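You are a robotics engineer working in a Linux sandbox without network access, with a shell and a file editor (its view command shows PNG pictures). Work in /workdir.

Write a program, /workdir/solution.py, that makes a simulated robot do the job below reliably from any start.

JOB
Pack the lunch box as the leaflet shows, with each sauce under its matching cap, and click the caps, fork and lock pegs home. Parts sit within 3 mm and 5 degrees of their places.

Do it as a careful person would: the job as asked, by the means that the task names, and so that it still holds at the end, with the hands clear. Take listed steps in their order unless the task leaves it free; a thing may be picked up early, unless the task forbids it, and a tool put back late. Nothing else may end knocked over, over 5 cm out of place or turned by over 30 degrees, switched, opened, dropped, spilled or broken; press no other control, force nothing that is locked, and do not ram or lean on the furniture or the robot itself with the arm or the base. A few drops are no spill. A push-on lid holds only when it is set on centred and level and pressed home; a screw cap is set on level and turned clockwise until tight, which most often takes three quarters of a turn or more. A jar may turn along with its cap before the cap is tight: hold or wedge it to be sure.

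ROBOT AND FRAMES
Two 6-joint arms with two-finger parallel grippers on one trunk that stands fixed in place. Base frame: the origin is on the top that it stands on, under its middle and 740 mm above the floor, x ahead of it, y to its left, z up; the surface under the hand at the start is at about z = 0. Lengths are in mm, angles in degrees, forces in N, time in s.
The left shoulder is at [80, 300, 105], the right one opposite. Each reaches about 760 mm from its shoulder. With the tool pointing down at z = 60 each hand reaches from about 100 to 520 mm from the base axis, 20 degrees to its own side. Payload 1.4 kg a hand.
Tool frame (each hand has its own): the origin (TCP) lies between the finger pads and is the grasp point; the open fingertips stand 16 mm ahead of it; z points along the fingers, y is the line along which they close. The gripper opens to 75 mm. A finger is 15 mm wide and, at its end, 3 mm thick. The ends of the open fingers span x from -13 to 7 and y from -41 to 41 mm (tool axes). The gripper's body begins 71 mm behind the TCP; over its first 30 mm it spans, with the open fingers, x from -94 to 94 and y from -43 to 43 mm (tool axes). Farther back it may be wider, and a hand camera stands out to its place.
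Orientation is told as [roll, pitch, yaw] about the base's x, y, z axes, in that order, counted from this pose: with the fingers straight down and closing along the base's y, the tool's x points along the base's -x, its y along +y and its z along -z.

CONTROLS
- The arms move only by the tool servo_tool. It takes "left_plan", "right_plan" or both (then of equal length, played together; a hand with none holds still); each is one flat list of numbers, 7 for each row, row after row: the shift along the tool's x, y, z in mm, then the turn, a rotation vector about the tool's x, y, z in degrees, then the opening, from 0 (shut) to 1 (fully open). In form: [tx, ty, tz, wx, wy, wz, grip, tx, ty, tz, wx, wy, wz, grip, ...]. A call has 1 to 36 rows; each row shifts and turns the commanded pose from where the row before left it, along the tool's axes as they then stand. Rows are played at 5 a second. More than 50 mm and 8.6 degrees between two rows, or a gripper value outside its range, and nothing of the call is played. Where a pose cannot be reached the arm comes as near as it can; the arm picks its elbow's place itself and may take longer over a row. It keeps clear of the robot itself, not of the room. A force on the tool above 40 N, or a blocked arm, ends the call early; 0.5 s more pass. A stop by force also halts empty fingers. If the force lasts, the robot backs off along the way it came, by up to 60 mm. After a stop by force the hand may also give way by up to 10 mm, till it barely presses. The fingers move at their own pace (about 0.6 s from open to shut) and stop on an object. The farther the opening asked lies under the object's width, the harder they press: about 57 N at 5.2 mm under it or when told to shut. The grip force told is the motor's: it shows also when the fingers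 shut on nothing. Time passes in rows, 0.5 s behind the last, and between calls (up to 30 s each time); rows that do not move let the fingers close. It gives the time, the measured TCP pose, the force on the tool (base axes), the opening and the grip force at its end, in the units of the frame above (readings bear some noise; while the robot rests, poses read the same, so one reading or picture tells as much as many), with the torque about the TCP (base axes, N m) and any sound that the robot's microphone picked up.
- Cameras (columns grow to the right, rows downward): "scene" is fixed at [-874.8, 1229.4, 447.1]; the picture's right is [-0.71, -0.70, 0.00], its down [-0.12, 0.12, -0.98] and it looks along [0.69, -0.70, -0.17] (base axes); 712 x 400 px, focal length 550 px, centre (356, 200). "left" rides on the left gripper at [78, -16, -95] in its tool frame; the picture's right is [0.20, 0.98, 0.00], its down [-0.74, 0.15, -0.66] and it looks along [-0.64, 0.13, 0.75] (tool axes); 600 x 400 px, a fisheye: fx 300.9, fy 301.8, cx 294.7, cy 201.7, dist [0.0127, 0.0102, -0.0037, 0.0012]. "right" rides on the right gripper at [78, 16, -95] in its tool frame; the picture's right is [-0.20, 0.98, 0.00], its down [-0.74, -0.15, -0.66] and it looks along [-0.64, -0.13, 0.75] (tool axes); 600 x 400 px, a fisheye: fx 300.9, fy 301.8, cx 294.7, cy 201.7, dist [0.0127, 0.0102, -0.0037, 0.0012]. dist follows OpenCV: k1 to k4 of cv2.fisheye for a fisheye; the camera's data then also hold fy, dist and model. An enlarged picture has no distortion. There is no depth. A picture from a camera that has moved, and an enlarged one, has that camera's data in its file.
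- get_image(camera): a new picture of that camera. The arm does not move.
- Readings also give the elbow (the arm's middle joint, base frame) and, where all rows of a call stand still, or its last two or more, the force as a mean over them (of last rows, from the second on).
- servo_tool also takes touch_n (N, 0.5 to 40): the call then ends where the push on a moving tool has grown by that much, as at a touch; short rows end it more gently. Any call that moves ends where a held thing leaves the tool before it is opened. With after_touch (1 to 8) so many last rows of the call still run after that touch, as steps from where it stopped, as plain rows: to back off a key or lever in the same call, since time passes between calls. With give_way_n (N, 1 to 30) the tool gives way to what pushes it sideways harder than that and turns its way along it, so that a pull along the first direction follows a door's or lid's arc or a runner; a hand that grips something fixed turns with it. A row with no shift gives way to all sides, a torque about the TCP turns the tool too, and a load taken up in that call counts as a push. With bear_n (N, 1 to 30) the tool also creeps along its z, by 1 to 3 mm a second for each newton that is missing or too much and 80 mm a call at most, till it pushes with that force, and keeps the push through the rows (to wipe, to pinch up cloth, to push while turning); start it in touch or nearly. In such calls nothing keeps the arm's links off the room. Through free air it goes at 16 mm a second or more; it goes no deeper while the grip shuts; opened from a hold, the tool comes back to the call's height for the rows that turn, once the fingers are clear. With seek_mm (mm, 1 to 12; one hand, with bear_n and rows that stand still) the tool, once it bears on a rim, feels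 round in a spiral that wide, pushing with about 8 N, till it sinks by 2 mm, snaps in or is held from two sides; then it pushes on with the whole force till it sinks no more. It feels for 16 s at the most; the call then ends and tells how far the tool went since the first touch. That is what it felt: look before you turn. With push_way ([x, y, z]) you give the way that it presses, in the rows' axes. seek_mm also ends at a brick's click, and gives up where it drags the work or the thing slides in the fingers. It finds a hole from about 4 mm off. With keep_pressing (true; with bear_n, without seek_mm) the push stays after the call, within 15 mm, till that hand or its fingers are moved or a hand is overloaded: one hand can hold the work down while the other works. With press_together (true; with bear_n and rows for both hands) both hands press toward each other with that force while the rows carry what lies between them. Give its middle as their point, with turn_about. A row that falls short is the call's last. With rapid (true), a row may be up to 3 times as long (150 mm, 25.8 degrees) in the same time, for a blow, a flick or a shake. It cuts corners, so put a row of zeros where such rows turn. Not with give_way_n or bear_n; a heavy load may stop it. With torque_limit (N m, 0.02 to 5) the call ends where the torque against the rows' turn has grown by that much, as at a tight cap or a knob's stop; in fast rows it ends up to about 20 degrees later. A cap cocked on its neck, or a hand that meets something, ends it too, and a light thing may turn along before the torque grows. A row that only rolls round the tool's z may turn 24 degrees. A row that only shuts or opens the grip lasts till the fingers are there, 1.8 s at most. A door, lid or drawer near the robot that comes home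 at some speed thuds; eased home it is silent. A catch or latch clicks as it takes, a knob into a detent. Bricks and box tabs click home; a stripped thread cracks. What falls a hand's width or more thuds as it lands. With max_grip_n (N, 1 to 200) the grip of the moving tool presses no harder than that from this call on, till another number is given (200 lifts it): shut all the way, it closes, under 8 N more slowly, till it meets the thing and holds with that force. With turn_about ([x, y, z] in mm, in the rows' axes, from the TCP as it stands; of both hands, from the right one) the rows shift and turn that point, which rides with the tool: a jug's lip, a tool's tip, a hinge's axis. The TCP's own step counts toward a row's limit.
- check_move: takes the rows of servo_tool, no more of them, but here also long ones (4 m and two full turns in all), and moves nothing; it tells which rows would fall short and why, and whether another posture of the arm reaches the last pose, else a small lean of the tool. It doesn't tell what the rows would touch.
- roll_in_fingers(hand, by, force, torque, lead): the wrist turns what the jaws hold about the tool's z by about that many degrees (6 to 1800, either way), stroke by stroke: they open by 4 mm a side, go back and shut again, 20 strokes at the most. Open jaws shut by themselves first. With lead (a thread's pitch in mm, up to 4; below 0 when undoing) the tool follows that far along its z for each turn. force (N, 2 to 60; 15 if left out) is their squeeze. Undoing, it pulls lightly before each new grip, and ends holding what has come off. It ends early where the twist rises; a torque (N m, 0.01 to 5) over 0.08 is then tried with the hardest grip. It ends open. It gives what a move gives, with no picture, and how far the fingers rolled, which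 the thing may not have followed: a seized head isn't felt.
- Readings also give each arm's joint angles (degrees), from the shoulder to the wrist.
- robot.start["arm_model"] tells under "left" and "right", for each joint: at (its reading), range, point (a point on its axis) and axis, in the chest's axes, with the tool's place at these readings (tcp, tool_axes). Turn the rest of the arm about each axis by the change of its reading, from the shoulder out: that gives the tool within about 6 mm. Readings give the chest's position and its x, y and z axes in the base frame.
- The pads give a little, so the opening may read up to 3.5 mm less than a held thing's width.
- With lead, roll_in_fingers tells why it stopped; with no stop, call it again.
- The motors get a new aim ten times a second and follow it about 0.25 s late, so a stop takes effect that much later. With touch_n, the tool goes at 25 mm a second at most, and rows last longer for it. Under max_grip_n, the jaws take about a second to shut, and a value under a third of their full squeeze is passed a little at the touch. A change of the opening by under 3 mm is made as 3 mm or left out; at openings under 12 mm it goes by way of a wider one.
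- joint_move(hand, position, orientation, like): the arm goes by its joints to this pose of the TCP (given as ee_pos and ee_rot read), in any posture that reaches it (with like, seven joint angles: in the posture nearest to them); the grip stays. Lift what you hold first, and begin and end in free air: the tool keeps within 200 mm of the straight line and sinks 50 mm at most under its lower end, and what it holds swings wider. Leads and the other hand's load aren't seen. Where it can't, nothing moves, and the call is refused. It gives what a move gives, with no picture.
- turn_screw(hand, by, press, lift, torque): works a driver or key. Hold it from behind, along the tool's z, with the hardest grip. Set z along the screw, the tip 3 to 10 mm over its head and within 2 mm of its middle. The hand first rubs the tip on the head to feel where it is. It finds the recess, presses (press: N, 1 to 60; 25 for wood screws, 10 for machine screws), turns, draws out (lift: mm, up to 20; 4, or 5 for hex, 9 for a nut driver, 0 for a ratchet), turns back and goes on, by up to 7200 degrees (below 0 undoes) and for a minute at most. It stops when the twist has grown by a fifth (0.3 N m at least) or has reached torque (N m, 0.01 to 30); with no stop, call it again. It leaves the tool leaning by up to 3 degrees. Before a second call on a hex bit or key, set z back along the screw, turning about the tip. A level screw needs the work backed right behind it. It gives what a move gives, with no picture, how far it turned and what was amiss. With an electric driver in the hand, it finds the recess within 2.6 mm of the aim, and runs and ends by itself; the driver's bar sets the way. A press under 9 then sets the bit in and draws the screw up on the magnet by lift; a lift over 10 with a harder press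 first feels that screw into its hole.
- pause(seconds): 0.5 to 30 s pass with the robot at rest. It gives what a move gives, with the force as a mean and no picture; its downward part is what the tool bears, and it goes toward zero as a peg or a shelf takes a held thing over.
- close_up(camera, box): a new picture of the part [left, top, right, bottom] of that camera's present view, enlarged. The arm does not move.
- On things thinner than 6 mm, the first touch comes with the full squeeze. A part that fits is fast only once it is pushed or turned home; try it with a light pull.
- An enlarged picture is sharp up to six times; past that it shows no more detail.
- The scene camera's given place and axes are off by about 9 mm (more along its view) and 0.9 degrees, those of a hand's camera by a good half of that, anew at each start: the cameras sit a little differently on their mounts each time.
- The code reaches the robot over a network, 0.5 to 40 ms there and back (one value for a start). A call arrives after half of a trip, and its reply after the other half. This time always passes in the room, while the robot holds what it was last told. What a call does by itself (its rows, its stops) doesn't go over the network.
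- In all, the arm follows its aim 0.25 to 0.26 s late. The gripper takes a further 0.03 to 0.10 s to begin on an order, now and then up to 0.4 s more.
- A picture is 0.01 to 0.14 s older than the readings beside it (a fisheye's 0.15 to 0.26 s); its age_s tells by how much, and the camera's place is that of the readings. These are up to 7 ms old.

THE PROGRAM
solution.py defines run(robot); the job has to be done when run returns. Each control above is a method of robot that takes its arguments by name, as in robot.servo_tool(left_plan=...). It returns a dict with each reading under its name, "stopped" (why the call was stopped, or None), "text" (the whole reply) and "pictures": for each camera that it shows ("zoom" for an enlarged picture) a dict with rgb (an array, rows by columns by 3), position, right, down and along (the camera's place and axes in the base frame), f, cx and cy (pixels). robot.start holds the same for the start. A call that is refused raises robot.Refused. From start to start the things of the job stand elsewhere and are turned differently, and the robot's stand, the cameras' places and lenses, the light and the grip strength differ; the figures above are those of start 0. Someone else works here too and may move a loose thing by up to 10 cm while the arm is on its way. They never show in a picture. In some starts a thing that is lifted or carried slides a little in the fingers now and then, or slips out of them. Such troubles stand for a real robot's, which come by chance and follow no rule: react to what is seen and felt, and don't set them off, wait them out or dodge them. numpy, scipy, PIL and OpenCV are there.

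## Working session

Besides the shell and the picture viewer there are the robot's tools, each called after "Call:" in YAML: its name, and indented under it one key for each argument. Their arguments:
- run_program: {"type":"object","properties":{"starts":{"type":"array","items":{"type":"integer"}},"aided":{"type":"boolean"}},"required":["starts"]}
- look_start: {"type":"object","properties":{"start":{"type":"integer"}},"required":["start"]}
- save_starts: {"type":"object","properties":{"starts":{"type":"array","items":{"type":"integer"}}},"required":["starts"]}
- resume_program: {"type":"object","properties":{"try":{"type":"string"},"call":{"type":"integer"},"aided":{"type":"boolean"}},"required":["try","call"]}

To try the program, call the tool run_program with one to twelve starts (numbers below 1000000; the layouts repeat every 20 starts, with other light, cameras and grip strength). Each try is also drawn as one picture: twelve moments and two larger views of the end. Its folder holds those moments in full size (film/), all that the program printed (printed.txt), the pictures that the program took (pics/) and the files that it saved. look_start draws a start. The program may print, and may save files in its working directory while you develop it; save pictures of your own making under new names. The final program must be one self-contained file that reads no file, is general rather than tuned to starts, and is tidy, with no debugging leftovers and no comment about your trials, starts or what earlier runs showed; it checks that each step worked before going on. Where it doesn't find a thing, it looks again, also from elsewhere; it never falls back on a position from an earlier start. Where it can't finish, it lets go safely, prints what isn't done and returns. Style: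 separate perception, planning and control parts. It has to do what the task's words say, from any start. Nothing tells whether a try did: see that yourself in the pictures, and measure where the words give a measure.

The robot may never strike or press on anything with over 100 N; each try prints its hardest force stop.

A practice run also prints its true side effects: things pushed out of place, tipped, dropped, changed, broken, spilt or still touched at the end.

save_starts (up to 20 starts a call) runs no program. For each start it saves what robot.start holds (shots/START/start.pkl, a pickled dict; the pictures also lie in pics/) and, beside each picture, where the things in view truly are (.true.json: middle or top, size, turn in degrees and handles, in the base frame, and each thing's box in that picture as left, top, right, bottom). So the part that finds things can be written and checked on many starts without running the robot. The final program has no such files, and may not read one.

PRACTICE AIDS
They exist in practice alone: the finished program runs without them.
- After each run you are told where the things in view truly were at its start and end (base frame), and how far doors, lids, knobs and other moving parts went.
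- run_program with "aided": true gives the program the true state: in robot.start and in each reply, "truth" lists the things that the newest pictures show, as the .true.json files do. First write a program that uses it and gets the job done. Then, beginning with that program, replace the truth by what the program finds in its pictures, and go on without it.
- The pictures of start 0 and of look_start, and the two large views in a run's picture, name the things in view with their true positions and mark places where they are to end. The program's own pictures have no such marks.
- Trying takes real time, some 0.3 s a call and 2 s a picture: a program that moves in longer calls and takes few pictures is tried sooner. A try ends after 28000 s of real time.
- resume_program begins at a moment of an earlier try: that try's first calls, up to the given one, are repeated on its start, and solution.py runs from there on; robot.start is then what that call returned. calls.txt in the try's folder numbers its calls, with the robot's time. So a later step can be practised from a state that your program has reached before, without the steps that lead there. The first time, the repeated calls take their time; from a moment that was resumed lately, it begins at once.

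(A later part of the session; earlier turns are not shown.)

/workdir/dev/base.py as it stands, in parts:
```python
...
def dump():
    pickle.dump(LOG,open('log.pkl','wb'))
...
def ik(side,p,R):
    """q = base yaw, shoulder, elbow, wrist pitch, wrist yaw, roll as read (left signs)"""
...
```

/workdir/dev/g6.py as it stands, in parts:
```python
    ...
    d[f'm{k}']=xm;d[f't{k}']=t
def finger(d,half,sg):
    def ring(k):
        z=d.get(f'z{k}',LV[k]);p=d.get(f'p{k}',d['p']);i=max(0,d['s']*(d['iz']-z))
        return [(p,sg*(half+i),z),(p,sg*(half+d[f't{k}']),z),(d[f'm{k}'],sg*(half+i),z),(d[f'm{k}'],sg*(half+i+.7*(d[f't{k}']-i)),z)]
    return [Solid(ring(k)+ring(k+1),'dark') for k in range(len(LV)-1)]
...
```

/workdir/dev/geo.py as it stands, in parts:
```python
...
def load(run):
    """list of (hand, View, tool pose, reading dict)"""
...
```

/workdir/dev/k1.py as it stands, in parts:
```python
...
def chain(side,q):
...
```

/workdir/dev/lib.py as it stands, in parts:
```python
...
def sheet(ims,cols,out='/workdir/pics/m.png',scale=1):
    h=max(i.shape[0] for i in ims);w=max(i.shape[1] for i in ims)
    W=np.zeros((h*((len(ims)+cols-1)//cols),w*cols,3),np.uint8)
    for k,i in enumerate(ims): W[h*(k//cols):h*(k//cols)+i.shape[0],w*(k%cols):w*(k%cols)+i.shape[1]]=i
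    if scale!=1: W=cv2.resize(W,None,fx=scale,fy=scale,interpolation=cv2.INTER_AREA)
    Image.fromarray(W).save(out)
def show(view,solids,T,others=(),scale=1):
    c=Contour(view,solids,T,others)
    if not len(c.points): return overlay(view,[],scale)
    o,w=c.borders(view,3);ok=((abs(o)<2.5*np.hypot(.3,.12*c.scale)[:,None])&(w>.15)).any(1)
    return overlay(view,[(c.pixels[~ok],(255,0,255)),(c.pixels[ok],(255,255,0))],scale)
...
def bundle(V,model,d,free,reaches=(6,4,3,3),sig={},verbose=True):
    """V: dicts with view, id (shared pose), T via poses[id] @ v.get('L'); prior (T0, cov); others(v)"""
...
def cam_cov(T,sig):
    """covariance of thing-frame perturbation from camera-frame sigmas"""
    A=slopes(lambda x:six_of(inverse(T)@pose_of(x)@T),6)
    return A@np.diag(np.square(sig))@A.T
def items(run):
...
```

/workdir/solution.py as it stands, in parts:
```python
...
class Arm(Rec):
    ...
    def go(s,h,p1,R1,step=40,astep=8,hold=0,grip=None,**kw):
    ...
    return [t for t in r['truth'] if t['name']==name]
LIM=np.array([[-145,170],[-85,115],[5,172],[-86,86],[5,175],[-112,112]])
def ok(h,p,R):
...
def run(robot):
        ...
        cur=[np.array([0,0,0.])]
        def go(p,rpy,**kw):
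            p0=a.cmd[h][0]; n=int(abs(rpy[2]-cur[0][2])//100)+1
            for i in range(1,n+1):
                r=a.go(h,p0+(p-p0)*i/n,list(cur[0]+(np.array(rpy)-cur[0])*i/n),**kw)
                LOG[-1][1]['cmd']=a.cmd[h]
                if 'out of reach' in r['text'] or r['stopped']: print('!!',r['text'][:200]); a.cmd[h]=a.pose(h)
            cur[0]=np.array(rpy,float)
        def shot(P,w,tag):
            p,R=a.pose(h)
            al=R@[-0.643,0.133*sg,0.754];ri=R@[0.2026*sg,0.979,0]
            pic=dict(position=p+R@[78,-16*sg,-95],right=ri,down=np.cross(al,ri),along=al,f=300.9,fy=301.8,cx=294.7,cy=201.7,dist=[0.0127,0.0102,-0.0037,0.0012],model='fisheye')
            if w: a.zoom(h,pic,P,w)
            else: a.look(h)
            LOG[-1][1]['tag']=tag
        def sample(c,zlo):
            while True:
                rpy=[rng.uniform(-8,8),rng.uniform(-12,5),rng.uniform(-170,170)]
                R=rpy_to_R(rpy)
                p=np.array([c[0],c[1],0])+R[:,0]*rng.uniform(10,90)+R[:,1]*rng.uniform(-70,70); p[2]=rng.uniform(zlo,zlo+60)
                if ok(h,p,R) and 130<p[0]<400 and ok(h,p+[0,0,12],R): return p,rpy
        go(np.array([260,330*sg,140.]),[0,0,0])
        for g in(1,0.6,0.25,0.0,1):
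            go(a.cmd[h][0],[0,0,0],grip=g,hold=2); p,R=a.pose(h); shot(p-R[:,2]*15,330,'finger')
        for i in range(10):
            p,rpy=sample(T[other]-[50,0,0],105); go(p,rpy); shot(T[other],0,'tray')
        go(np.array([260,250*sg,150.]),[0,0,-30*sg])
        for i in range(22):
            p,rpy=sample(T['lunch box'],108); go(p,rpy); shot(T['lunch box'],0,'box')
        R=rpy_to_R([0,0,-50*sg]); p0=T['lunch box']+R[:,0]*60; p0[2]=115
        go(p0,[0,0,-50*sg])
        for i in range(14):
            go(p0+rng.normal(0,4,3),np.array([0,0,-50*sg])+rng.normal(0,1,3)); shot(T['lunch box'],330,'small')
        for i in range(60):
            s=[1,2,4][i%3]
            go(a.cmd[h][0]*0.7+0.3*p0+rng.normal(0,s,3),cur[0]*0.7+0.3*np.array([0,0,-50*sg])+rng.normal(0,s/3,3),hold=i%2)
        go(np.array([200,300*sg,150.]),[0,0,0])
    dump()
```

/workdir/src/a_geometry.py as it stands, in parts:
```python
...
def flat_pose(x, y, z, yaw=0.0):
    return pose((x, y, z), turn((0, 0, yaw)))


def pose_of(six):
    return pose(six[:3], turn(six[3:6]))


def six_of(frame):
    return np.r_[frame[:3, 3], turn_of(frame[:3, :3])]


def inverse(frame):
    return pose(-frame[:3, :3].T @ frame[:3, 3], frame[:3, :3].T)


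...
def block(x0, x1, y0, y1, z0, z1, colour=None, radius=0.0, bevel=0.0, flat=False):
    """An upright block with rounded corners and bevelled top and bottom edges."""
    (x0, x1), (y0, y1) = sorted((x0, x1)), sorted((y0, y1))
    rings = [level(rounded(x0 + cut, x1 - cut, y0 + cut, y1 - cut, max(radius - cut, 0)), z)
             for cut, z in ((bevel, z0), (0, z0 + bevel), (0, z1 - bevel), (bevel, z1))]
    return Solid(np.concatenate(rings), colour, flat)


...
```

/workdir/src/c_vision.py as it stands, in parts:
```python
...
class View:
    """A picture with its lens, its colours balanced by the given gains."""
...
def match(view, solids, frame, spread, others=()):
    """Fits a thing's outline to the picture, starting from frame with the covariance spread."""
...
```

View /workdir/pics/m.png

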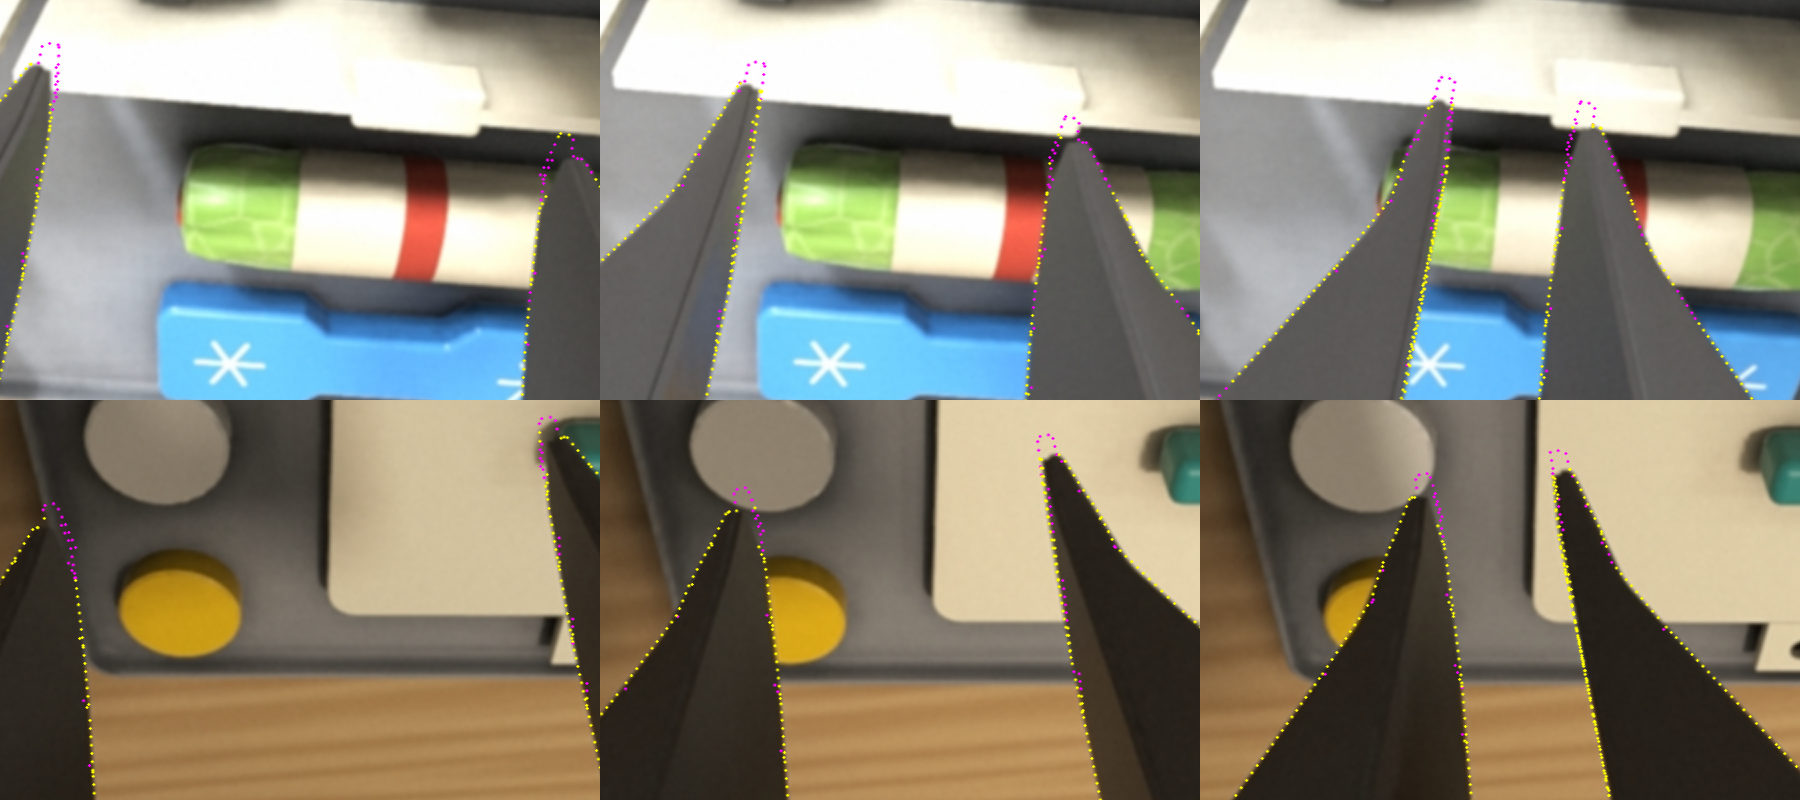

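```bash
cd /workdir/dev; python3 - <<'E'
s=open('g6.py').read()
a=s.index("    free=[");b=s.index("    E=np")
s=s[:a]+'''    free=[f'{c}{k}' for c in 'mt' for k in n if c+str(k) not in('m0','m1','m7','m8')]+['s','iz','p0','z0']
    sig={k:2 for k in free};sig['s']=.02;sig['iz']=4;sig['p0']=.5;sig['z0']=.3
    for it in range(3):
        E=np.array([six_of(v['prior'][0]@inverse(v['T'])) for v in V[:40]]).mean(0);print(E)
        for v in V:
            v['T']=pose_of(np.r_[E[:3],0,0,0])@v['T'];v['keep']=v['prior'];v['prior']=(v['T'],v['prior'][1]/1e4)
        d=bundle(V,model,d,free,reaches=(14,8,5) if it==0 else (5,),sig=sig,verbose=False)
        for v in V: v['prior']=v['keep']
        d=bundle(V,model,d,free,reaches=(5,3,3),sig=sig,verbose=False)
    bundle(V,model,d,[],reaches=(3,))
    print({k:round(float(x),2) for k,x in d.items()})
'''+s[b:]
open('g6.py','w').write(s)
E
time python3 g6.py
```

```text
0.78 0.71 0.73 0.74 0.73 0.73 0.71 0.77 0.75 0.67 0.74 0.7 0.73 0.74 0.72 0.75 0.74 0.76 0.7 0.75 0.76 0.7 0.75 0.73 0.73 0.75 0.71 0.75 0.76 0.75 0.71 0.76 0.73 0.72 0.81 0.67 0.73 0.76 0.8 0.72 [ 0.54  2.1  -2.16 -0.14  0.05  0.01]
[ 0.6   0.74 -0.53 -0.05  0.02  0.02]
[ 0.6   0.7  -0.41 -0.05  0.02  0.02]
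n 13661 med 0.223 p90 1.24 
{'p': 7.0, 'p0': 4.66, 'p1': 6.6, 's': 0.06, 'iz': -1.03, 'z0': 13.71, 'z1': 14.5, 'm0': -2.0, 't0': 1.8, 'm1': -4.5, 't1': 3.12, 'm2': -6.29, 't2': 3.4, 'm3': -13.97, 't3': 4.79, 'm4': -20.87, 't4': 6.24, 'm5': -27.18, 't5': 7.33, 'm6': -39.2, 't6': 12.6, 'm7': -86.0, 't7': 20.99, 'm8': -92.0, 't8': 25.12}
[ 1.02  0.86 -0.2  -0.05  0.04  0.1 ] [ 0.18  0.55 -0.64 -0.06  0.   -0.06] [2.81 2.9  6.52 0.17 0.15 0.22]
real	0m25.942s
user	0m27.874s
sys	0m0.290s
```

View /workdir/pics/m.png

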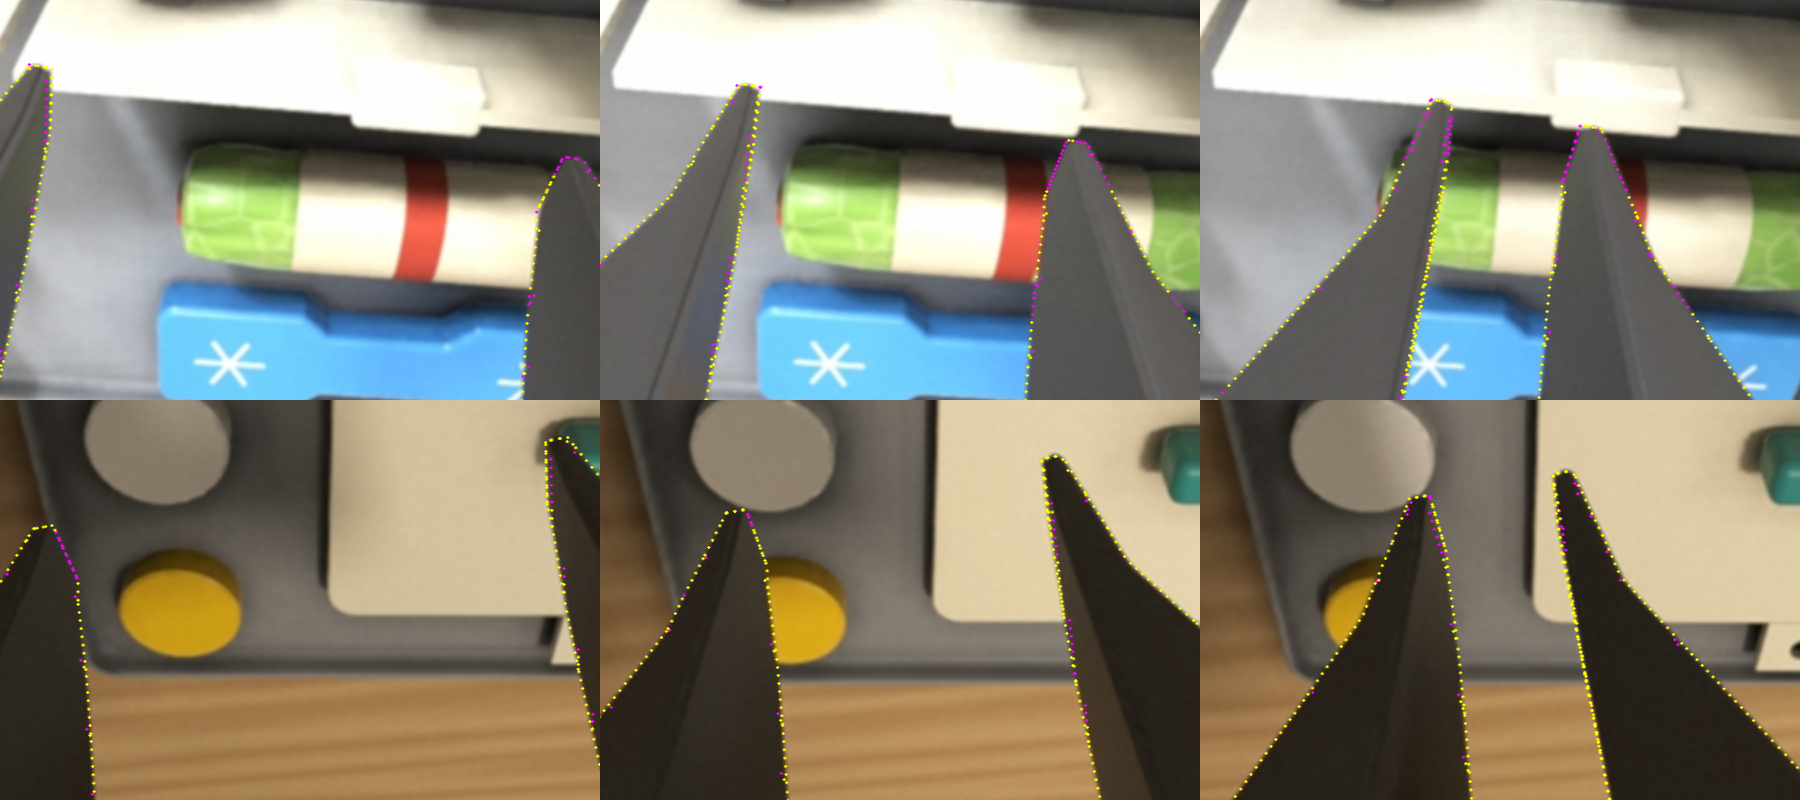

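```bash
cd /workdir/dev; python3 - <<'E'
s=open('g6.py').read()
a=s.index('LV=');b=s.index('def finger')
s=s[:a]+'''LV=[15.5,13,3,-5,-12,-25,-45,-55]
d=dict(p=6.5,p0=5.3,s=0.06,iz=-1)
for k,(xm,t) in enumerate([(-3,2.4),(-5.5,3.2),(-14,4.8),(-21,6.2),(-27,7.3),(-39,12.6),(-86,21),(-92,25)]):
    d[f'm{k}']=xm;d[f't{k}']=t
'''+s[b:]
s=s.replace("not in('m0','m1','m7','m8')]+['s','iz','p0','z0']","not in('m0','m6','m7')]+['s','iz','p0','p']").replace("sig['z0']=.3","sig['p']=.3").replace("range(3):\n        E","range(2):\n        E")
open('g6.py','w').write(s)
E
python3 g6.py | tail -4
cat > k4.py <<'E'
from lib import *
from g6 import finger
from k1 import chain
fd,MM=pickle.load(open('fd.pkl','rb'))
BOX=[block(-95,95,-75,75,0,66,'teal',10,1.3)]+[block(-15,15,s*70,s*99,56,65.6,'teal') for s in(1,-1)]
top=[block(-130,8,-90,90,-120,-50)]
if __name__=='__main__':
  O=[];ims=[]
  for s in(4,13,16):
    V,tr=items(f'010_start{s}')
    t=tr['lunch box'];B=flat_pose(*t['centre'][:2],0,t['yaw'])
    for h in('left','right'):
        err=np.eye(4);first=True;M=MM[f'{s}{h}']
        for v in V:
            if v['hand']!=h or v['tag'] not in('box','small'): continue
            w=View(v['pic']);half=v['rd'][h+'_width']/2
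            oth=[(finger(fd,half,1)+finger(fd,half,-1)+top,inverse(M))]
            tool=chain(h,v['q'])[0]
            T=inverse(tool@err@M)@B;cov=cam_cov(T,[8,8,8,3,3,3] if first else [6,6,5,1.5,1.5,1.5])
            m=match(w,BOX,T,cov,oth);T=T@pose_of(m.change)
            e=inverse(tool)@B@inverse(T)@inverse(M)
            if m.support>0.7: err=e;first=False
            O.append(dict(s=s,hand=h,q=v['q'],qc=v['qc'],T=T,B=B,M=M,good=m.support,cov=m.spread,tag=v['tag']))
            if s==4 and h=='left': print(v['tag'],v['q'].round(0),six_of(e),round(m.support,2),np.sqrt(np.diag(m.spread)))
            if m.support<0.7: ims.append(show(w,BOX,T,oth))
  pickle.dump(O,open('k2.pkl','wb'))
  print(np.array([o['good'] for o in O]));sheet(ims[:9],3)
E
time python3 k4.py
```

```text
[ 0.6   1.02 -1.38 -0.06  0.02  0.02]
n 12872 med 0.209 p90 1.31 
{'p': 7.7, 'p0': 6.04, 's': 0.06, 'iz': -1.74, 'm0': -3.0, 't0': 3.34, 'm1': -2.64, 't1': 2.89, 'm2': -12.18, 't2': 4.65, 'm3': -19.21, 't3': 6.14, 'm4': -25.51, 't4': 7.06, 'm5': -37.51, 't5': 12.21, 'm6': -86.0, 't6': 20.61, 'm7': -92.0, 't7': 24.74}
[ 1.17  1.02 -1.55 -0.04  0.05  0.13] [ 0.03  0.71 -1.98 -0.06 -0.   -0.08] [2.84 2.88 6.52 0.17 0.14 0.22]
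box [57. 18. 81. 77. 84.  3.] [-2.82  9.37  4.07 -0.66  1.23  5.22] 1.0 [0.12 0.14 0.21 0.14 0.09 0.08]
box [61. 23. 73. 79. 94. 33.] [-4.08  7.01  5.24 -0.92  0.85  5.92] 0.99 [0.08 0.15 0.24 0.12 0.09 0.06]
box [50. 13. 89. 77. 90. -8.] [-4.92  3.63  2.88 -0.48  1.35  5.15] 0.96 [0.14 0.11 0.23 0.14 0.11 0.07]
box [ 54.   8.  89.  77.  95. -13.] [-2.48  6.02  3.8   0.23  1.59  5.38] 0.97 [0.17 0.12 0.26 0.15 0.12 0.08]
box [54.  8. 98. 73. 88. 92.] [-5.24  3.54  4.7  -1.35 -0.75  6.13] 0.95 [0.08 0.13 0.22 0.1  0.1  0.05]
box [  59.   17.   76.   80.   89. -106.] [0.38 3.86 4.86 1.33 0.05 5.55] 0.94 [0.11 0.17 0.31 0.16 0.15 0.06]
box [ 50.  -0. 103.  76.  93.  21.] [-3.31  4.16  2.26 -1.07  1.18  6.45] 0.93 [0.2  0.13 0.27 0.13 0.15 0.09]
box [ 67.  -0.  99.  79. 101.  92.] [-3.    4.19  4.87 -1.36 -0.53  6.39] 0.91 [0.11 0.25 0.3  0.15 0.15 0.1 ]
box [ 59.   7.  92.  75.  84. -12.] [-1.43  6.49  3.75 -0.32  1.2   4.98] 0.95 [0.17 0.12 0.24 0.13 0.11 0.07]
box [58.  2. 97. 81. 96. 83.] [-4.04  3.05  4.28 -1.12  0.15  6.02] 0.97 [0.1  0.18 0.27 0.11 0.12 0.07]
box [ 56.   5.  98.  71. 101.  39.] [-1.94  3.07  3.08 -1.09  0.78  5.57] 0.97 [0.14 0.13 0.21 0.1  0.1  0.07]
box [ 43.   5.  89.  75.  85. -18.] [-2.01  4.97  3.05 -0.18  1.42  5.11] 0.86 [0.21 0.11 0.27 0.12 0.12 0.07]
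box [53. 16. 85. 76. 98. 23.] [-4.12  5.52  3.95 -0.48  0.81  6.08] 1.0 [0.12 0.1  0.2  0.11 0.09 0.07]
box [ 54.  -3. 104.  72.  93. -81.] [-2.38  5.32  3.65  1.55  0.75  5.17] 0.95 [0.2  0.15 0.3  0.12 0.12 0.08]
box [ 57.   9.  91.  77.  91. -20.] [-1.74  7.35  2.58 -0.    1.49  5.92] 0.88 [0.17 0.13 0.24 0.15 0.11 0.08]
box [ 49.  -1. 101.  70.  93.  45.] [-2.21  4.5   3.11 -1.35  1.    6.5 ] 0.98 [0.15 0.14 0.26 0.13 0.09 0.08]
box [  55.    9.   94.   78.   94. -100.] [ 2.2   5.09  4.54  1.59 -0.81  5.14] 0.88 [0.13 0.17 0.27 0.12 0.13 0.07]
box [62.  8. 96. 77. 91. -4.] [-3.33  8.86  3.16 -0.1   1.26  6.09] 0.95 [0.18 0.15 0.31 0.13 0.2  0.07]
box [52.  8. 96. 70. 85. 27.] [-3.08  5.57  2.61 -1.11  1.45  6.4 ] 0.89 [0.14 0.13 0.26 0.13 0.11 0.07]
box [47.  5. 94. 70. 92. -7.] [-1.23  3.48  3.79  0.13  0.94  5.31] 0.89 [0.18 0.09 0.23 0.11 0.11 0.07]
box [ 48.  16.  77.  80.  92. -37.] [-2.73  4.44  2.57  0.46  1.69  4.98] 0.94 [0.18 0.14 0.31 0.15 0.12 0.08]
box [45.  8. 91. 70. 89. 12.] [-2.94  4.18  3.65 -0.84  1.27  6.52] 0.95 [0.15 0.09 0.22 0.14 0.1  0.08]
small [56. 11. 95. 74. 91.  7.] [-3.58  7.24  3.09 -0.12  1.31  5.63] 0.97 [0.08 0.08 0.16 0.07 0.1  0.04]
small [56. 11. 95. 73. 91.  7.] [-3.04  5.91  3.06 -0.29  1.36  5.98] 0.98 [0.08 0.08 0.16 0.07 0.1  0.04]
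small [55. 11. 94. 76. 90.  6.] [-4.52  5.15  3.37 -0.33  1.1   5.87] 0.96 [0.09 0.08 0.17 0.08 0.11 0.05]
small [56. 11. 96. 74. 90.  6.] [-3.7   7.15  2.78 -0.24  1.37  5.57] 0.94 [0.09 0.08 0.17 0.07 0.11 0.05]
small [56. 11. 97. 72. 90.  5.] [-3.28  6.97  3.98 -0.29  1.77  5.27] 0.95 [0.09 0.07 0.16 0.07 0.11 0.04]
small [56. 11. 94. 75. 90.  5.] [-3.83  7.11  3.62 -0.19  1.23  5.59] 0.96 [0.08 0.08 0.16 0.08 0.1  0.05]
small [56. 10. 96. 72. 90.  6.] [-2.85  7.22  4.43 -0.38  1.87  5.7 ] 0.95 [0.09 0.08 0.15 0.07 0.09 0.05]
small [55. 10. 95. 74. 89.  6.] [-3.52  5.65  3.53 -0.26  1.08  5.96] 0.96 [0.09 0.08 0.16 0.08 0.1  0.05]
small [57. 10. 96. 73. 92.  6.] [-4.11  7.35  2.22 -0.1   1.24  5.57] 0.99 [0.09 0.08 0.16 0.07 0.1  0.05]
small [56. 12. 95. 75. 89.  5.] [-3.93  5.62  3.31 -0.24  1.27  6.01] 0.95 [0.09 0.08 0.17 0.08 0.11 0.05]
small [57. 12. 95. 74. 91.  8.] [-2.92  7.26  2.98  0.01  1.46  5.72] 0.98 [0.09 0.08 0.17 0.07 0.1  0.04]
small [56. 12. 93. 74. 91.  5.] [-3.23  5.44  3.25 -0.23  1.34  5.83] 0.95 [0.08 0.08 0.16 0.08 0.09 0.04]
small [55. 12. 95. 74. 91.  5.] [-4.55  5.74  2.9  -0.13  1.18  5.79] 0.94 [0.09 0.07 0.16 0.07 0.1  0.04]
small [57. 12. 95. 74. 92.  7.] [-3.94  7.05  3.43 -0.16  1.27  5.63] 0.99 [0.08 0.08 0.16 0.07 0.1  0.04]
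[1.   0.99 0.96 0.97 0.95 0.94 0.93 0.91 0.95 0.97 0.97 0.86 1.   0.95 0.88 0.98 0.88 0.95 0.89 0.89 0.94 0.95 0.97 0.98 0.96 0.94 0.95 0.96 0.95 0.96 0.99 0.95 0.98 0.95 0.94 0.99 0.96 0.93 0.9
 0.96 1.   0.95 0.98 0.91 0.94 0.95 0.96 0.84 0.97 0.98 0.92 0.96 0.98 0.98 0.97 0.91 0.95 0.96 0.9  0.89 0.88 0.89 0.9  0.93 0.89 0.89 0.9  0.87 0.88 0.89 0.87 0.89 0.89 0.83 0.9  0.99 0.93 0.99
 0.9  0.98 0.99 1.   0.78 0.71 0.96 0.93 0.94 0.84 0.92 0.98 0.99 0.85 0.98 0.95 1.   0.97 0.99 0.98 0.86 0.91 0.91 0.9  0.88 0.89 1.   0.9  0.89 1.   0.89 0.96 0.63 0.96 0.75 0.6  0.96 0.96 0.93
 0.94 0.95 0.9  0.96 0.97 0.98 0.97 0.93 0.98 0.96 0.97 0.99 0.97 1.   0.96 1.   1.   0.91 0.95 0.91 1.   0.95 0.94 0.95 0.98 0.93 0.96 1.   0.98 0.81 0.86 0.89 0.93 0.84 0.97 0.97 0.82 0.93 0.99
 1.   0.99 1.   0.99 0.88 0.99 0.95 0.93 0.99 0.98 0.99 1.   0.97 0.97 0.95 0.99 0.97 1.   0.99 1.   0.99 0.97 0.96 0.94 0.95 0.92 0.97 0.96 0.96 0.95 0.96 0.95 0.92 0.96 0.65 0.86 0.83 0.87 1.
 0.87 0.74 0.93 0.87 0.97 0.83 0.93 0.88 0.9  0.9  0.91 0.88 0.97 0.91 0.89 0.91 0.9  0.91 0.88 0.97 0.88]
real	0m11.234s
user	0m21.305s
sys	0m0.231s
```

```bash
cd /workdir/dev; cat > k5.py <<'E'
from lib import *
from base import ik
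O=pickle.load(open('k2.pkl','rb'))
for s,h in((4,'left'),(16,'left'),(4,'right')):
    V=[o for o in O if o['s']==s and o['hand']==h];print(s,h)
    prev=V[0]['q']
    for o in V:
        Tt=o['B']@inverse(o['T'])@inverse(o['M']);dq=ik(h,Tt[:3,3],Tt[:3,:3])-o['q']
        if o['good']>.8: print(o['q'].round(1),'|',dq,'|',''.join('+' if x>.15 else '-' if x<-.15 else '0' for x in o['q']-prev))
        prev=o['q']
E
python3 k5.py | sed 's/  */ /g'
```

```text
4 left
[57.5 18. 81.1 77.2 84.1 3.4] | [-0.49 1.77 -1.25 0.76 0.62 -5.84] | 000000
[61.4 23.3 73.1 79.1 93.8 33. ] | [-0.52 1.67 -1.2 0.69 0.34 -6.35] | ++-+++
[50.5 13.1 88.8 77.4 89.9 -7.7] | [ 0.51 2.21 -1.89 0.93 0.71 -4.63] | --+---
[ 54.2 8.3 88.8 77.5 94.5 -12.5] | [-0.21 2.08 -1.49 1. 0.18 -5.46] | +-00+-
[54. 7.8 98. 72.7 88.4 91.9] | [-0.48 1.5 -0.79 0.62 0.78 -6.64] | 0-+--+
[ 59.3 17.3 76.2 80.1 88.6 -106.3] | [ 0.14 1.15 -0.53 0.62 0.5 -5.44] | ++-++-
[ 50. -0. 102.6 75.5 93.3 20.9] | [ 0.28 2.02 -1.35 0.81 0.66 -6.08] | --+-++
[ 67.2 -0.4 99.1 79.3 101.2 92. ] | [-0.41 1.31 -0.39 0.37 0.55 -6.54] | +--+++
[ 59.2 7.1 91.5 75.4 84.3 -12.5] | [-0.01 1.43 -0.71 0.36 0.62 -5.09] | -+----
[57.8 1.5 97.5 80.6 96.3 82.8] | [-0.78 1.39 -0.53 0.18 0.06 -6.69] | --++++
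[ 56.3 5.1 97.9 71. 101.5 39.5] | [ 0.04 1.71 -1.19 0.79 0.41 -5.26] | -++-+-
[ 43.2 5.4 89.1 74.7 85.3 -17.9] | [ 0.33 1.68 -1.27 0.84 0.72 -4.88] | -+-+--
[53.4 16.4 85.5 76.3 97.8 23.3] | [-0.39 1.62 -1.19 0.45 0.16 -6.35] | ++-+++
[ 53.7 -3.5 104.4 72.1 92.6 -80.7] | [ 0.71 1.94 -1.08 0.82 0.62 -4.38] | +-+---
[ 56.7 8.7 91.3 77.1 90.7 -19.5] | [-0.09 1.8 -1.34 0.92 0.57 -6. ] | ++-+-+
[ 48.9 -0.8 101.5 69.6 92.6 44.8] | [-0.04 1.96 -1.39 1.07 0.34 -6.46] | --+-++
[ 55. 9.5 93.7 77.6 93.9 -100.3] | [-0.65 1.93 -1.42 1.19 -0.41 -5.69] | ++-++-
[62.4 8.4 95.7 77.3 90.6 -4.2] | [-0.59 1.87 -1.19 0.55 0.29 -6.66] | +-+--+
[51.7 8.1 96.2 69.8 85.4 26.7] | [-0.05 2.2 -1.91 1.49 0.44 -6.59] | --+--+
[47.5 4.7 94.1 70.2 92.3 -6.8] | [ 0.11 1.2 -0.5 0.26 0.05 -5.16] | ---++-
[ 47.5 16.3 76.7 79.7 92.1 -37.4] | [ 0.48 2.18 -2.21 1.65 0.78 -4.43] | 0+-+--
[44.6 8.5 90.8 70.1 88.6 11.9] | [ 0.38 2.01 -1.67 1.03 0.7 -6.16] | --+--+
[56.4 11.1 94.9 73.8 91. 7. ] | [-0.58 1.91 -1.41 0.8 0.03 -6.19] | +++++-
[56.1 11.3 94.8 73.2 90.9 7.1] | [-0.2 1.9 -1.4 0.88 0.19 -6.16] | -+0-00
[55.2 11.3 94.4 75.8 89.7 6.1] | [-0.05 1.97 -1.39 0.54 0.27 -5.92] | -0-+--
[55.6 11.4 96.1 73.6 89.8 6.2] | [-0.48 2.01 -1.53 0.9 0.18 -6.05] | +0+-00
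[55.6 10.9 97.3 71.5 89.6 5.3] | [-0.45 2.34 -1.62 1.06 0.22 -5.72] | 0-+---
[56.2 11.4 93.9 74.7 90.3 5.3] | [-0.48 1.92 -1.3 0.62 0.14 -6.06] | ++-++0
[56.1 9.8 95.8 72.3 89.9 5.6] | [-0.39 2.34 -1.52 1.07 0.29 -6.09] | 0-+--+
[55.3 9.9 95.2 73.8 89.4 6.1] | [-0.14 1.74 -1.11 0.46 0.2 -6.11] | -+-+-+
[56.9 10.2 96. 73.3 91.6 5.9] | [-0.6 1.96 -1.66 0.92 0.04 -6.15] | +++-+-
[55.6 11.7 94.8 74.7 89.2 5.4] | [-0.13 2. -1.42 0.7 0.19 -6.16] | -+-+--
[56.7 11.8 94.7 74.5 91.1 7.6] | [-0.63 1.88 -1.35 0.91 -0.1 -6.33] | +00-++
[56.3 12.1 93.4 74.4 90.9 5.2] | [-0.14 1.92 -1.39 0.82 0.18 -5.95] | -+-0--
[55.1 11.9 94.7 74. 90.8 5.1] | [-0.26 2.05 -1.64 0.77 0.09 -6.03] | --+--0
[57.2 11.9 94.7 74.1 92. 7. ] | [-0.54 1.96 -1.4 0.7 0.08 -6.13] | +000++
16 left
[46.5 18.8 80.1 81.1 85.3 32.3] | [-0.71 -0.03 0.89 -0.56 0.13 0.13] | 000000
[46.4 10.3 89.7 82.5 85.5 91.4] | [-0.59 0.28 0.57 -0.38 0.09 -0.28] | 0-++++
[ 52.4 8.7 95.4 78. 93.4 -28.4] | [ 1.06 1.39 -0.21 0.16 1.67 3.08] | +-+-+-
[ 45. 11.5 86.9 72.4 85.9 -66.6] | [0.52 0.41 0.2 0.24 0.33 1.02] | -+----
[ 56.1 -2.2 101.6 74.6 91.7 -35.6] | [-0.37 0.27 0.42 -0.2 -0.48 0.07] | +-++++
[ 56.2 4.3 99.5 70. 79.3 -35.5] | [-0.09 0.34 0.36 0.12 0.45 0.72] | 0+---+
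[ 65.9 6.3 91.1 80.5 98.2 -48.3] | [-0.52 0.44 0.51 -0.26 -0.86 1.16] | ++-++-
[ 52.2 17.4 80.2 77.1 88.1 -100. ] | [ 0.44 -0.13 0.95 -0.17 0.17 1.34] | -+----
[ 52.3 22.6 78.2 80.9 93.6 -111.3] | [ 0.13 -0.08 0.93 -0.37 -0.61 1.29] | 0+-++-
[ 49.3 0.8 105.2 72.9 86.6 -108.5] | [-0.6 -0.68 1.35 -0.63 -0.86 0.03] | --+--+
[ 46.9 27.3 71.1 79.8 89.2 -40.6] | [ 0.22 0.21 0.7 -0.55 -0.28 0.16] | -+-+++
[ 61.9 0. 97.7 79.5 100.8 84.8] | [-0.73 -0.37 0.87 -0.52 -0.51 -0.96] | +-+-++
[ 52.1 10.9 83.3 82. 100.5 40. ] | [ 0.03 -0.33 1.12 -0.57 0.06 1.15] | -+-+--
[ 47.6 3.9 103.4 70. 91. 89.1] | [-0.24 0.24 0.24 0.32 0.4 -0.49] | --+--+
[49. -2. 98.6 74.1 91.9 61.2] | [-0.67 0.14 0.79 -0.38 -0.11 1.06] | +--++-
[62.2 16.1 84.5 73.6 93.5 5.8] | [-0.33 0.02 0.91 -0.41 -0.06 1.17] | ++--+-
[ 43.7 4.5 91.3 81.1 83.3 -38.2] | [ 0.3 0.59 0.18 -0.07 0.28 0.82] | --++--
[ 48. -2.5 104.6 69.6 93.5 62.9] | [-0.74 0.05 0.63 -0.26 -0.13 -0.65] | +-+-++
[ 51.5 6.4 98.7 69.1 90.6 -15.6] | [-0.11 0.59 0.02 0.05 0.1 0.92] | ++----
[ 60. 16.1 83.3 82.9 102.1 80.6] | [-0.54 -0.17 0.88 -0.52 -0.06 0.12] | ++-+++
[51.4 7. 98.7 70.2 88.2 18.1] | [-0.06 0.92 -0.29 0.4 0.15 0.91] | --+---
[ 42.5 5.6 100.3 70.8 95.3 -4.7] | [-0.02 0.67 0.07 -0.16 -0.36 1.26] | --+++-
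[51.1 10.9 93.7 74.2 90.2 -0.7] | [ 0.09 0.71 0.2 -0.04 0. 0.96] | ++-+-+
[52. 10.1 94.7 73.5 90.2 1.7] | [-0.48 0.85 -0.04 0.02 0.01 0.57] | +-+-0+
[51.9 10.2 95.4 74.2 90.2 0.4] | [-0.26 0.94 -0.26 0.12 0.07 0.96] | 00++0-
[51.8 10.5 95.6 73.5 90.4 1.3] | [-0.21 0.96 -0.37 0.29 0.06 0.76] | 0++-++
[50.9 10.6 94.8 75. 88.2 0. ] | [ 0.09 1.06 -0.28 0.16 0.16 0.85] | -0-+--
[50.8 12.9 92.9 75.1 89.2 1.2] | [ 0.01 0.84 -0.21 0.07 -0.09 0.62] | 0+-0++
[53.2 11.6 93. 75. 90.9 2.5] | [-0.49 1.01 -0.04 0.04 -0.09 0.69] | +-00++
[51.4 11.6 93.2 75.1 90.3 0.7] | [ 0.19 0.75 -0.06 -0. 0.14 0.91] | -0++--
[51.5 11.7 93. 75.4 88.9 0.9] | [ 0.07 0.64 0.06 -0.19 0.28 0.72] | 000+-0
[51.9 12.9 91.9 75.9 91.2 1.6] | [-0.35 0.56 0.08 -0.09 -0.21 0.71] | ++-+++
[51.8 11.4 94.2 74.5 91. 1.7] | [-0.15 1.12 -0.33 0.23 0.02 0.75] | 0-+--+
[51.2 10.2 95.4 72.9 90.6 2. ] | [ 0.19 0.92 -0.21 0.2 0.19 0.88] | --+--+
[50.9 10.3 95.4 74.8 90.5 2.3] | [-0.12 0.98 -0.31 0. -0.01 0.69] | -00+0+
[52.7 10.3 95.2 75.3 90.4 4.2] | [-0.64 1.18 -0.45 0.3 -0.1 0.38] | +0-+0+
4 right
[48.6 3.8 99.2 71.2 84.1 24.6] | [ 0.99 -0.37 0.59 -0.95 4.06 -1.45] | 000000
[59.5 34.5 60.7 81.4 98.7 91.4] | [ 1.28 -0.55 1.8 -2.47 3.04 -2.14] | ++-+++
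[ 54.5 11.9 92.5 67.1 82.4 -71.5] | [ 2.5 0.01 0.68 -2.04 3.55 0.91] | --+---
[62.4 13.1 85. 76.3 88.4 76.3] | [ 1.69 0.83 -0.21 -1.33 4.01 -2.44] | ++-+++
[ 54.8 18.2 78.3 75.9 88.5 103. ] | [ 2.39 -0.73 1.49 -1.89 3.82 -1.7 ] | -+--0+
[55.3 22.7 77.2 75.5 88.6 5.1] | [ 1.65 0.52 -0.18 -1.42 3.48 1.29] | ++--0-
[ 61.6 9.6 97.2 72.2 83.8 -33.7] | [ 1.88 1.55 -1.25 -1.02 3.65 1.07] | +-+---
[63.3 16. 86. 74.1 92.1 41.5] | [ 1.65 0.24 0.61 -2.21 3.14 -2.58] | ++-+++
[ 51. 11.6 85.8 81.2 79.6 -102.2] | [ 2.92 -0.18 0.97 -2.14 3.66 1.71] | ---+--
[ 59.1 14.8 84.8 71.9 92.9 -15. ] | [ 1.89 0.47 0.01 -1.42 3.18 -1.69] | ++--++
[63.9 22.5 79.2 71.6 90.4 42.6] | [ 1.53 0.76 -0.28 -0.94 3.67 -1.99] | ++---+
[ 52.3 12.2 94.5 64.4 85.7 -70.1] | [ 2.85 0.09 0.6 -1.84 4.13 1.88] | --+---
[ 50.4 20.7 78.6 77.7 88. -11.3] | [ 2.3 0.04 0.54 -1.93 3.35 -1.84] | -+-+++
[ 62.3 20.1 78.5 72.7 92.7 -13.3] | [ 1.13 0.88 -0.44 -0.65 3.08 -0.3 ] | +-0-+-
[72.2 19.7 79.2 75.4 97.7 13.1] | [ 1.11 1.2 -0.65 -1.4 3.06 -2.34] | +-++++
[61.3 16.1 88.7 76.1 86.9 6.5] | [ 2.77 1.39 -1.13 -1.46 3.93 0.35] | --++--
[46.9 23.4 75.2 77.4 82.7 -4.7] | [ 2.23 0.37 0.14 -1.47 3.68 -0.45] | -+-+--
[65.8 21.8 79.7 76.5 87.4 62. ] | [ 0.97 0.62 -0.12 -1.62 3.12 -3.11] | +-+-++
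[ 58.8 22.1 79.2 80.4 81. -83.4] | [ 2.78 0.37 0.4 -2.07 3.87 1.95] | -+-+--
[58.7 14.9 90. 76.9 86.7 31.1] | [ 1.72 1.69 -1.19 -0.71 2.87 -1.68] | 0-+-++
[54.5 8.5 94.1 69.5 94.2 42.1] | [ 2.25 0.37 0.2 -1.45 3.64 -0.43] | --+-++
[ 54.6 12.3 90. 68.2 94. -23.2] | [ 2.08 0.54 -0.08 -1.18 3.5 1.37] | 0+----
[60.2 17.6 85.8 75.6 89.8 9.2] | [ 1.98 0.49 0.22 -1.66 3.97 0.07] | ++-+-+
[59.6 17.7 85.8 75.1 89.7 9.4] | [ 2.79 0.32 0.33 -1.77 3.94 0.07] | -00-00
[58.5 18.4 84.3 77.6 89.2 8.3] | [ 2.64 0.26 0.7 -2.32 3.85 0.22] | -+-+--
[59. 19.4 84.1 77.5 91.7 8.7] | [ 1.89 0.43 0.17 -1.62 3.36 -0.26] | ++00++
[58.8 19.7 81.5 79.3 90.3 10. ] | [ 2.28 0.3 0.34 -1.85 3.72 -0.03] | -+-+-+
[58.6 19.8 84. 76.9 88.4 7.1] | [ 2.39 0.61 -0.67 -1.01 4.12 0.64] | -0+---
[59.9 19.6 83.8 78. 91. 8.6] | [ 1.74 0.51 0.41 -2.19 3.06 -0.26] | +-0+++
[59.2 17.9 86.7 75. 88.8 8.9] | [ 2.73 0.61 -0.16 -1.32 4.3 -0.01] | --+--+
[60.1 19.2 83.7 77.9 90.3 8.3] | [ 2.02 -0.11 0.71 -2.15 3.67 0.05] | ++-++-
[57.3 19.2 84.7 77.7 89.2 7.9] | [ 2.92 0.76 -0.58 -1.44 3.86 -0.09] | -0+---
[58.2 19.1 85.5 76.8 89.9 9.2] | [ 1.79 0.41 0.16 -1.64 3.37 -0.46] | +0+-++
[59. 19.1 84.8 76.7 89.3 9.3] | [ 2.01 0.37 0.55 -1.71 3.85 -0.04] | +0-0-0
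[59.8 17.9 86.3 77.1 89.8 9.8] | [ 2.09 0.66 0.12 -2.2 3.75 -0.28] | +-++++
[60. 15.9 87.5 74.1 90.2 10.4] | [ 1.91 1.31 -0.71 -0.73 3.19 -0.63] | +-+-++
```

```bash
cd /workdir; python3 - <<'E'
s=open('solution.py').read()
s=s.replace("def go(p,rpy,**kw):\n            p0=a.cmd[h][0]; n=int(abs(rpy[2]-cur[0][2])//100)+1","def go(p,rpy,hold=3,**kw):\n            p0=a.cmd[h][0]; n=int(abs(rpy[2]-cur[0][2])//100)+1")
s=s.replace("list(cur[0]+(np.array(rpy)-cur[0])*i/n),**kw)","list(cur[0]+(np.array(rpy)-cur[0])*i/n),hold=hold if i==n else 0,**kw)")
s=s.replace("print('!!',r['text'][:200])","print('!!',h)")
s=s.replace("for i in range(14):\n            go(p0+rng.normal(0,4,3),np.array([0,0,-50*sg])+rng.normal(0,1,3))","for i in range(30):\n            go(p0+rng.normal(0,[4,2][i%2],3),np.array([0,0,-50*sg])+rng.normal(0,[1,.4][i%2],3))")
s=s.replace("for i in range(60):","for i in range(40):").replace(",hold=i%2)",",hold=2)").replace("range(22)","range(30)").replace("for i in range(10):","for i in range(6):")
s=s.replace("[-86,86]","[-83,83]")
s=s.replace("        go(np.array([200,300*sg,150.]),[0,0,0])","""        go(p0+[0,0,25],[0,0,-50*sg])
        for i in range(45):
            go(p0+[0,0,25-(i+1)*1.0],[0,0,-50*sg],hold=1)
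            if i%3==0: shot(T['lunch box'],330,'down')
        go(p0,[0,0,-50*sg])
        go(np.array([200,300*sg,150.]),[0,0,0])""")
open('solution.py','w').write(s)
E
rm -rf runs/00[4-8]*/film runs/010*/pics
```

```text
(no output)
```

Call:
run_program:
  starts: [4,13,16]
  aided: true

```text
start 4: the program ran to its end; ended at 519 s after 516 calls; force stops 0; side effects: none; picture: runs/011_start4/film.png
truly, at the start (base frame, mm): lunch box middle [254.0, 19.0, 33.0], turned 108.0 degrees; ice pack middle [427.0, 372.0, 12.0], turned -89.0 degrees; rolled lettuce wrap middle [357.0, 371.0, 20.0], turned -89.0 degrees; long divider middle [297.0, 358.0, 30.0], turned -89.0 degrees; short divider middle [298.0, 223.0, 30.0], turned -89.0 degrees; ketchup pot middle [242.0, 353.0, 26.0], turned -89.0 degrees; mustard pot middle [243.0, 283.0, 26.0], turned -89.0 degrees; mayo pot middle [241.0, 423.0, 26.0], turned -89.0 degrees; mini shaker middle [241.0, 213.0, 29.0], turned -89.0 degrees; lunch box lid middle [345.0, -245.0, 20.0], turned -78.0 degrees; red pot cap middle [316.0, -400.0, 10.0], turned -78.0 degrees; yellow pot cap middle [449.0, -371.0, 10.0], turned -78.0 degrees; white pot cap middle [383.0, -385.0, 10.0], turned -78.0 degrees; lunch fork middle [222.0, -263.0, 17.0], turned -78.0 degrees; lock peg middle [428.0, 225.0, 19.0], turned -89.0 degrees; lock peg middle [363.0, 224.0, 19.0], turned -89.0 degrees
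truly, at the end (base frame, mm): lunch box middle [254.0, 19.0, 33.0], turned 108.0 degrees; ice pack middle [427.0, 372.0, 12.0], turned -89.0 degrees; rolled lettuce wrap middle [357.0, 371.0, 20.0], turned -89.0 degrees; long divider middle [297.0, 358.0, 30.0], turned -89.0 degrees; short divider middle [298.0, 223.0, 30.0], turned -89.0 degrees; ketchup pot middle [242.0, 353.0, 26.0], turned -89.0 degrees; mustard pot middle [243.0, 283.0, 26.0], turned -89.0 degrees; mini shaker middle [241.0, 213.0, 29.0], turned -89.0 degrees; lunch box lid middle [345.0, -245.0, 20.0], turned -78.0 degrees; red pot cap middle [316.0, -400.0, 10.0], turned -78.0 degrees; yellow pot cap middle [449.0, -371.0, 10.0], turned -78.0 degrees; white pot cap middle [383.0, -385.0, 10.0], turned -78.0 degrees; lunch fork middle [222.0, -263.0, 17.0], turned -78.0 degrees; lock peg middle [428.0, 225.0, 19.0], turned -89.0 degrees; lock peg middle [363.0, 224.0, 19.0], turned -89.0 degrees; first lunch tray middle [335.0, 319.0, 9.0], turned -89.0 degrees

start 13: the program ran to its end; ended at 517 s after 513 calls; force stops 0; side effects: none; picture: runs/011_start13/film.png
truly, at the start (base frame, mm): lunch box middle [276.0, 10.0, 33.0], turned 92.0 degrees; ice pack middle [423.0, 370.0, 12.0], turned -93.0 degrees; rolled lettuce wrap middle [354.0, 374.0, 20.0], turned -93.0 degrees; long divider middle [293.0, 365.0, 30.0], turned -93.0 degrees; short divider middle [286.0, 230.0, 30.0], turned -93.0 degrees; ketchup pot middle [238.0, 363.0, 26.0], turned -93.0 degrees; mustard pot middle [234.0, 293.0, 26.0], turned -93.0 degrees; mayo pot middle [241.0, 433.0, 27.0], turned -93.0 degrees; mini shaker middle [229.0, 223.0, 29.0], turned -93.0 degrees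; lunch box lid middle [344.0, -240.0, 20.0], turned -85.0 degrees; red pot cap middle [296.0, -390.0, 10.0], turned -85.0 degrees; yellow pot cap middle [432.0, -378.0, 10.0], turned -85.0 degrees; white pot cap middle [364.0, -384.0, 10.0], turned -85.0 degrees; lunch fork middle [220.0, -242.0, 17.0], turned -85.0 degrees; lock peg middle [416.0, 224.0, 19.0], turned -93.0 degrees; lock peg middle [351.0, 227.0, 19.0], turned -93.0 degrees
truly, at the end (base frame, mm): lunch box middle [276.0, 10.0, 33.0], turned 92.0 degrees; ice pack middle [423.0, 370.0, 12.0], turned -93.0 degrees; rolled lettuce wrap middle [354.0, 374.0, 20.0], turned -93.0 degrees; long divider middle [293.0, 365.0, 30.0], turned -93.0 degrees; short divider middle [286.0, 230.0, 30.0], turned -93.0 degrees; ketchup pot middle [238.0, 363.0, 26.0], turned -93.0 degrees; mustard pot middle [234.0, 293.0, 26.0], turned -93.0 degrees; mayo pot middle [241.0, 433.0, 27.0], turned -93.0 degrees; mini shaker middle [229.0, 223.0, 29.0], turned -93.0 degrees; lunch box lid middle [344.0, -240.0, 20.0], turned -85.0 degrees; red pot cap middle [296.0, -390.0, 10.0], turned -85.0 degrees; yellow pot cap middle [432.0, -378.0, 10.0], turned -85.0 degrees; white pot cap middle [364.0, -384.0, 10.0], turned -85.0 degrees; lunch fork middle [220.0, -242.0, 17.0], turned -85.0 degrees; lock peg middle [416.0, 224.0, 19.0], turned -93.0 degrees; lock peg middle [351.0, 227.0, 19.0], turned -93.0 degrees

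start 16: the program ran to its end; ended at 512 s after 513 calls; force stops 0; side effects: none; picture: runs/011_start16/film.png
truly, at the start (base frame, mm): lunch box middle [271.0, 33.0, 33.0], turned 165.0 degrees; ice pack middle [410.0, 384.0, 12.0], turned -88.0 degrees; rolled lettuce wrap middle [341.0, 380.0, 20.0], turned -88.0 degrees; long divider middle [281.0, 366.0, 30.0], turned -88.0 degrees; short divider middle [287.0, 231.0, 30.0], turned -88.0 degrees; ketchup pot middle [226.0, 359.0, 26.0], turned -88.0 degrees; mustard pot middle [229.0, 289.0, 26.0], turned -88.0 degrees; mayo pot middle [223.0, 428.0, 27.0], turned -88.0 degrees; mini shaker middle [230.0, 219.0, 29.0], turned -88.0 degrees; lunch box lid middle [339.0, -239.0, 20.0], turned -100.0 degrees; red pot cap middle [253.0, -371.0, 10.0], turned -100.0 degrees; yellow pot cap middle [387.0, -395.0, 10.0], turned -100.0 degrees; white pot cap middle [320.0, -383.0, 10.0], turned -100.0 degrees; lunch fork middle [218.0, -208.0, 17.0], turned -100.0 degrees; lock peg middle [417.0, 237.0, 19.0], turned -88.0 degrees; lock peg middle [352.0, 234.0, 19.0], turned -88.0 degrees
truly, at the end (base frame, mm): lunch box middle [271.0, 33.0, 33.0], turned 165.0 degrees; ice pack middle [410.0, 384.0, 12.0], turned -88.0 degrees; rolled lettuce wrap middle [341.0, 380.0, 20.0], turned -88.0 degrees; long divider middle [281.0, 366.0, 30.0], turned -88.0 degrees; short divider middle [287.0, 231.0, 30.0], turned -88.0 degrees; ketchup pot middle [226.0, 359.0, 26.0], turned -88.0 degrees; mustard pot middle [229.0, 289.0, 26.0], turned -88.0 degrees; mayo pot middle [223.0, 428.0, 27.0], turned -88.0 degrees; mini shaker middle [230.0, 219.0, 29.0], turned -88.0 degrees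; lunch box lid middle [339.0, -239.0, 20.0], turned -100.0 degrees; red pot cap middle [253.0, -371.0, 10.0], turned -100.0 degrees; yellow pot cap middle [387.0, -395.0, 10.0], turned -100.0 degrees; white pot cap middle [320.0, -383.0, 10.0], turned -100.0 degrees; lunch fork middle [218.0, -208.0, 17.0], turned -100.0 degrees; lock peg middle [417.0, 237.0, 19.0], turned -88.0 degrees; lock peg middle [352.0, 234.0, 19.0], turned -88.0 degrees
!! right
```

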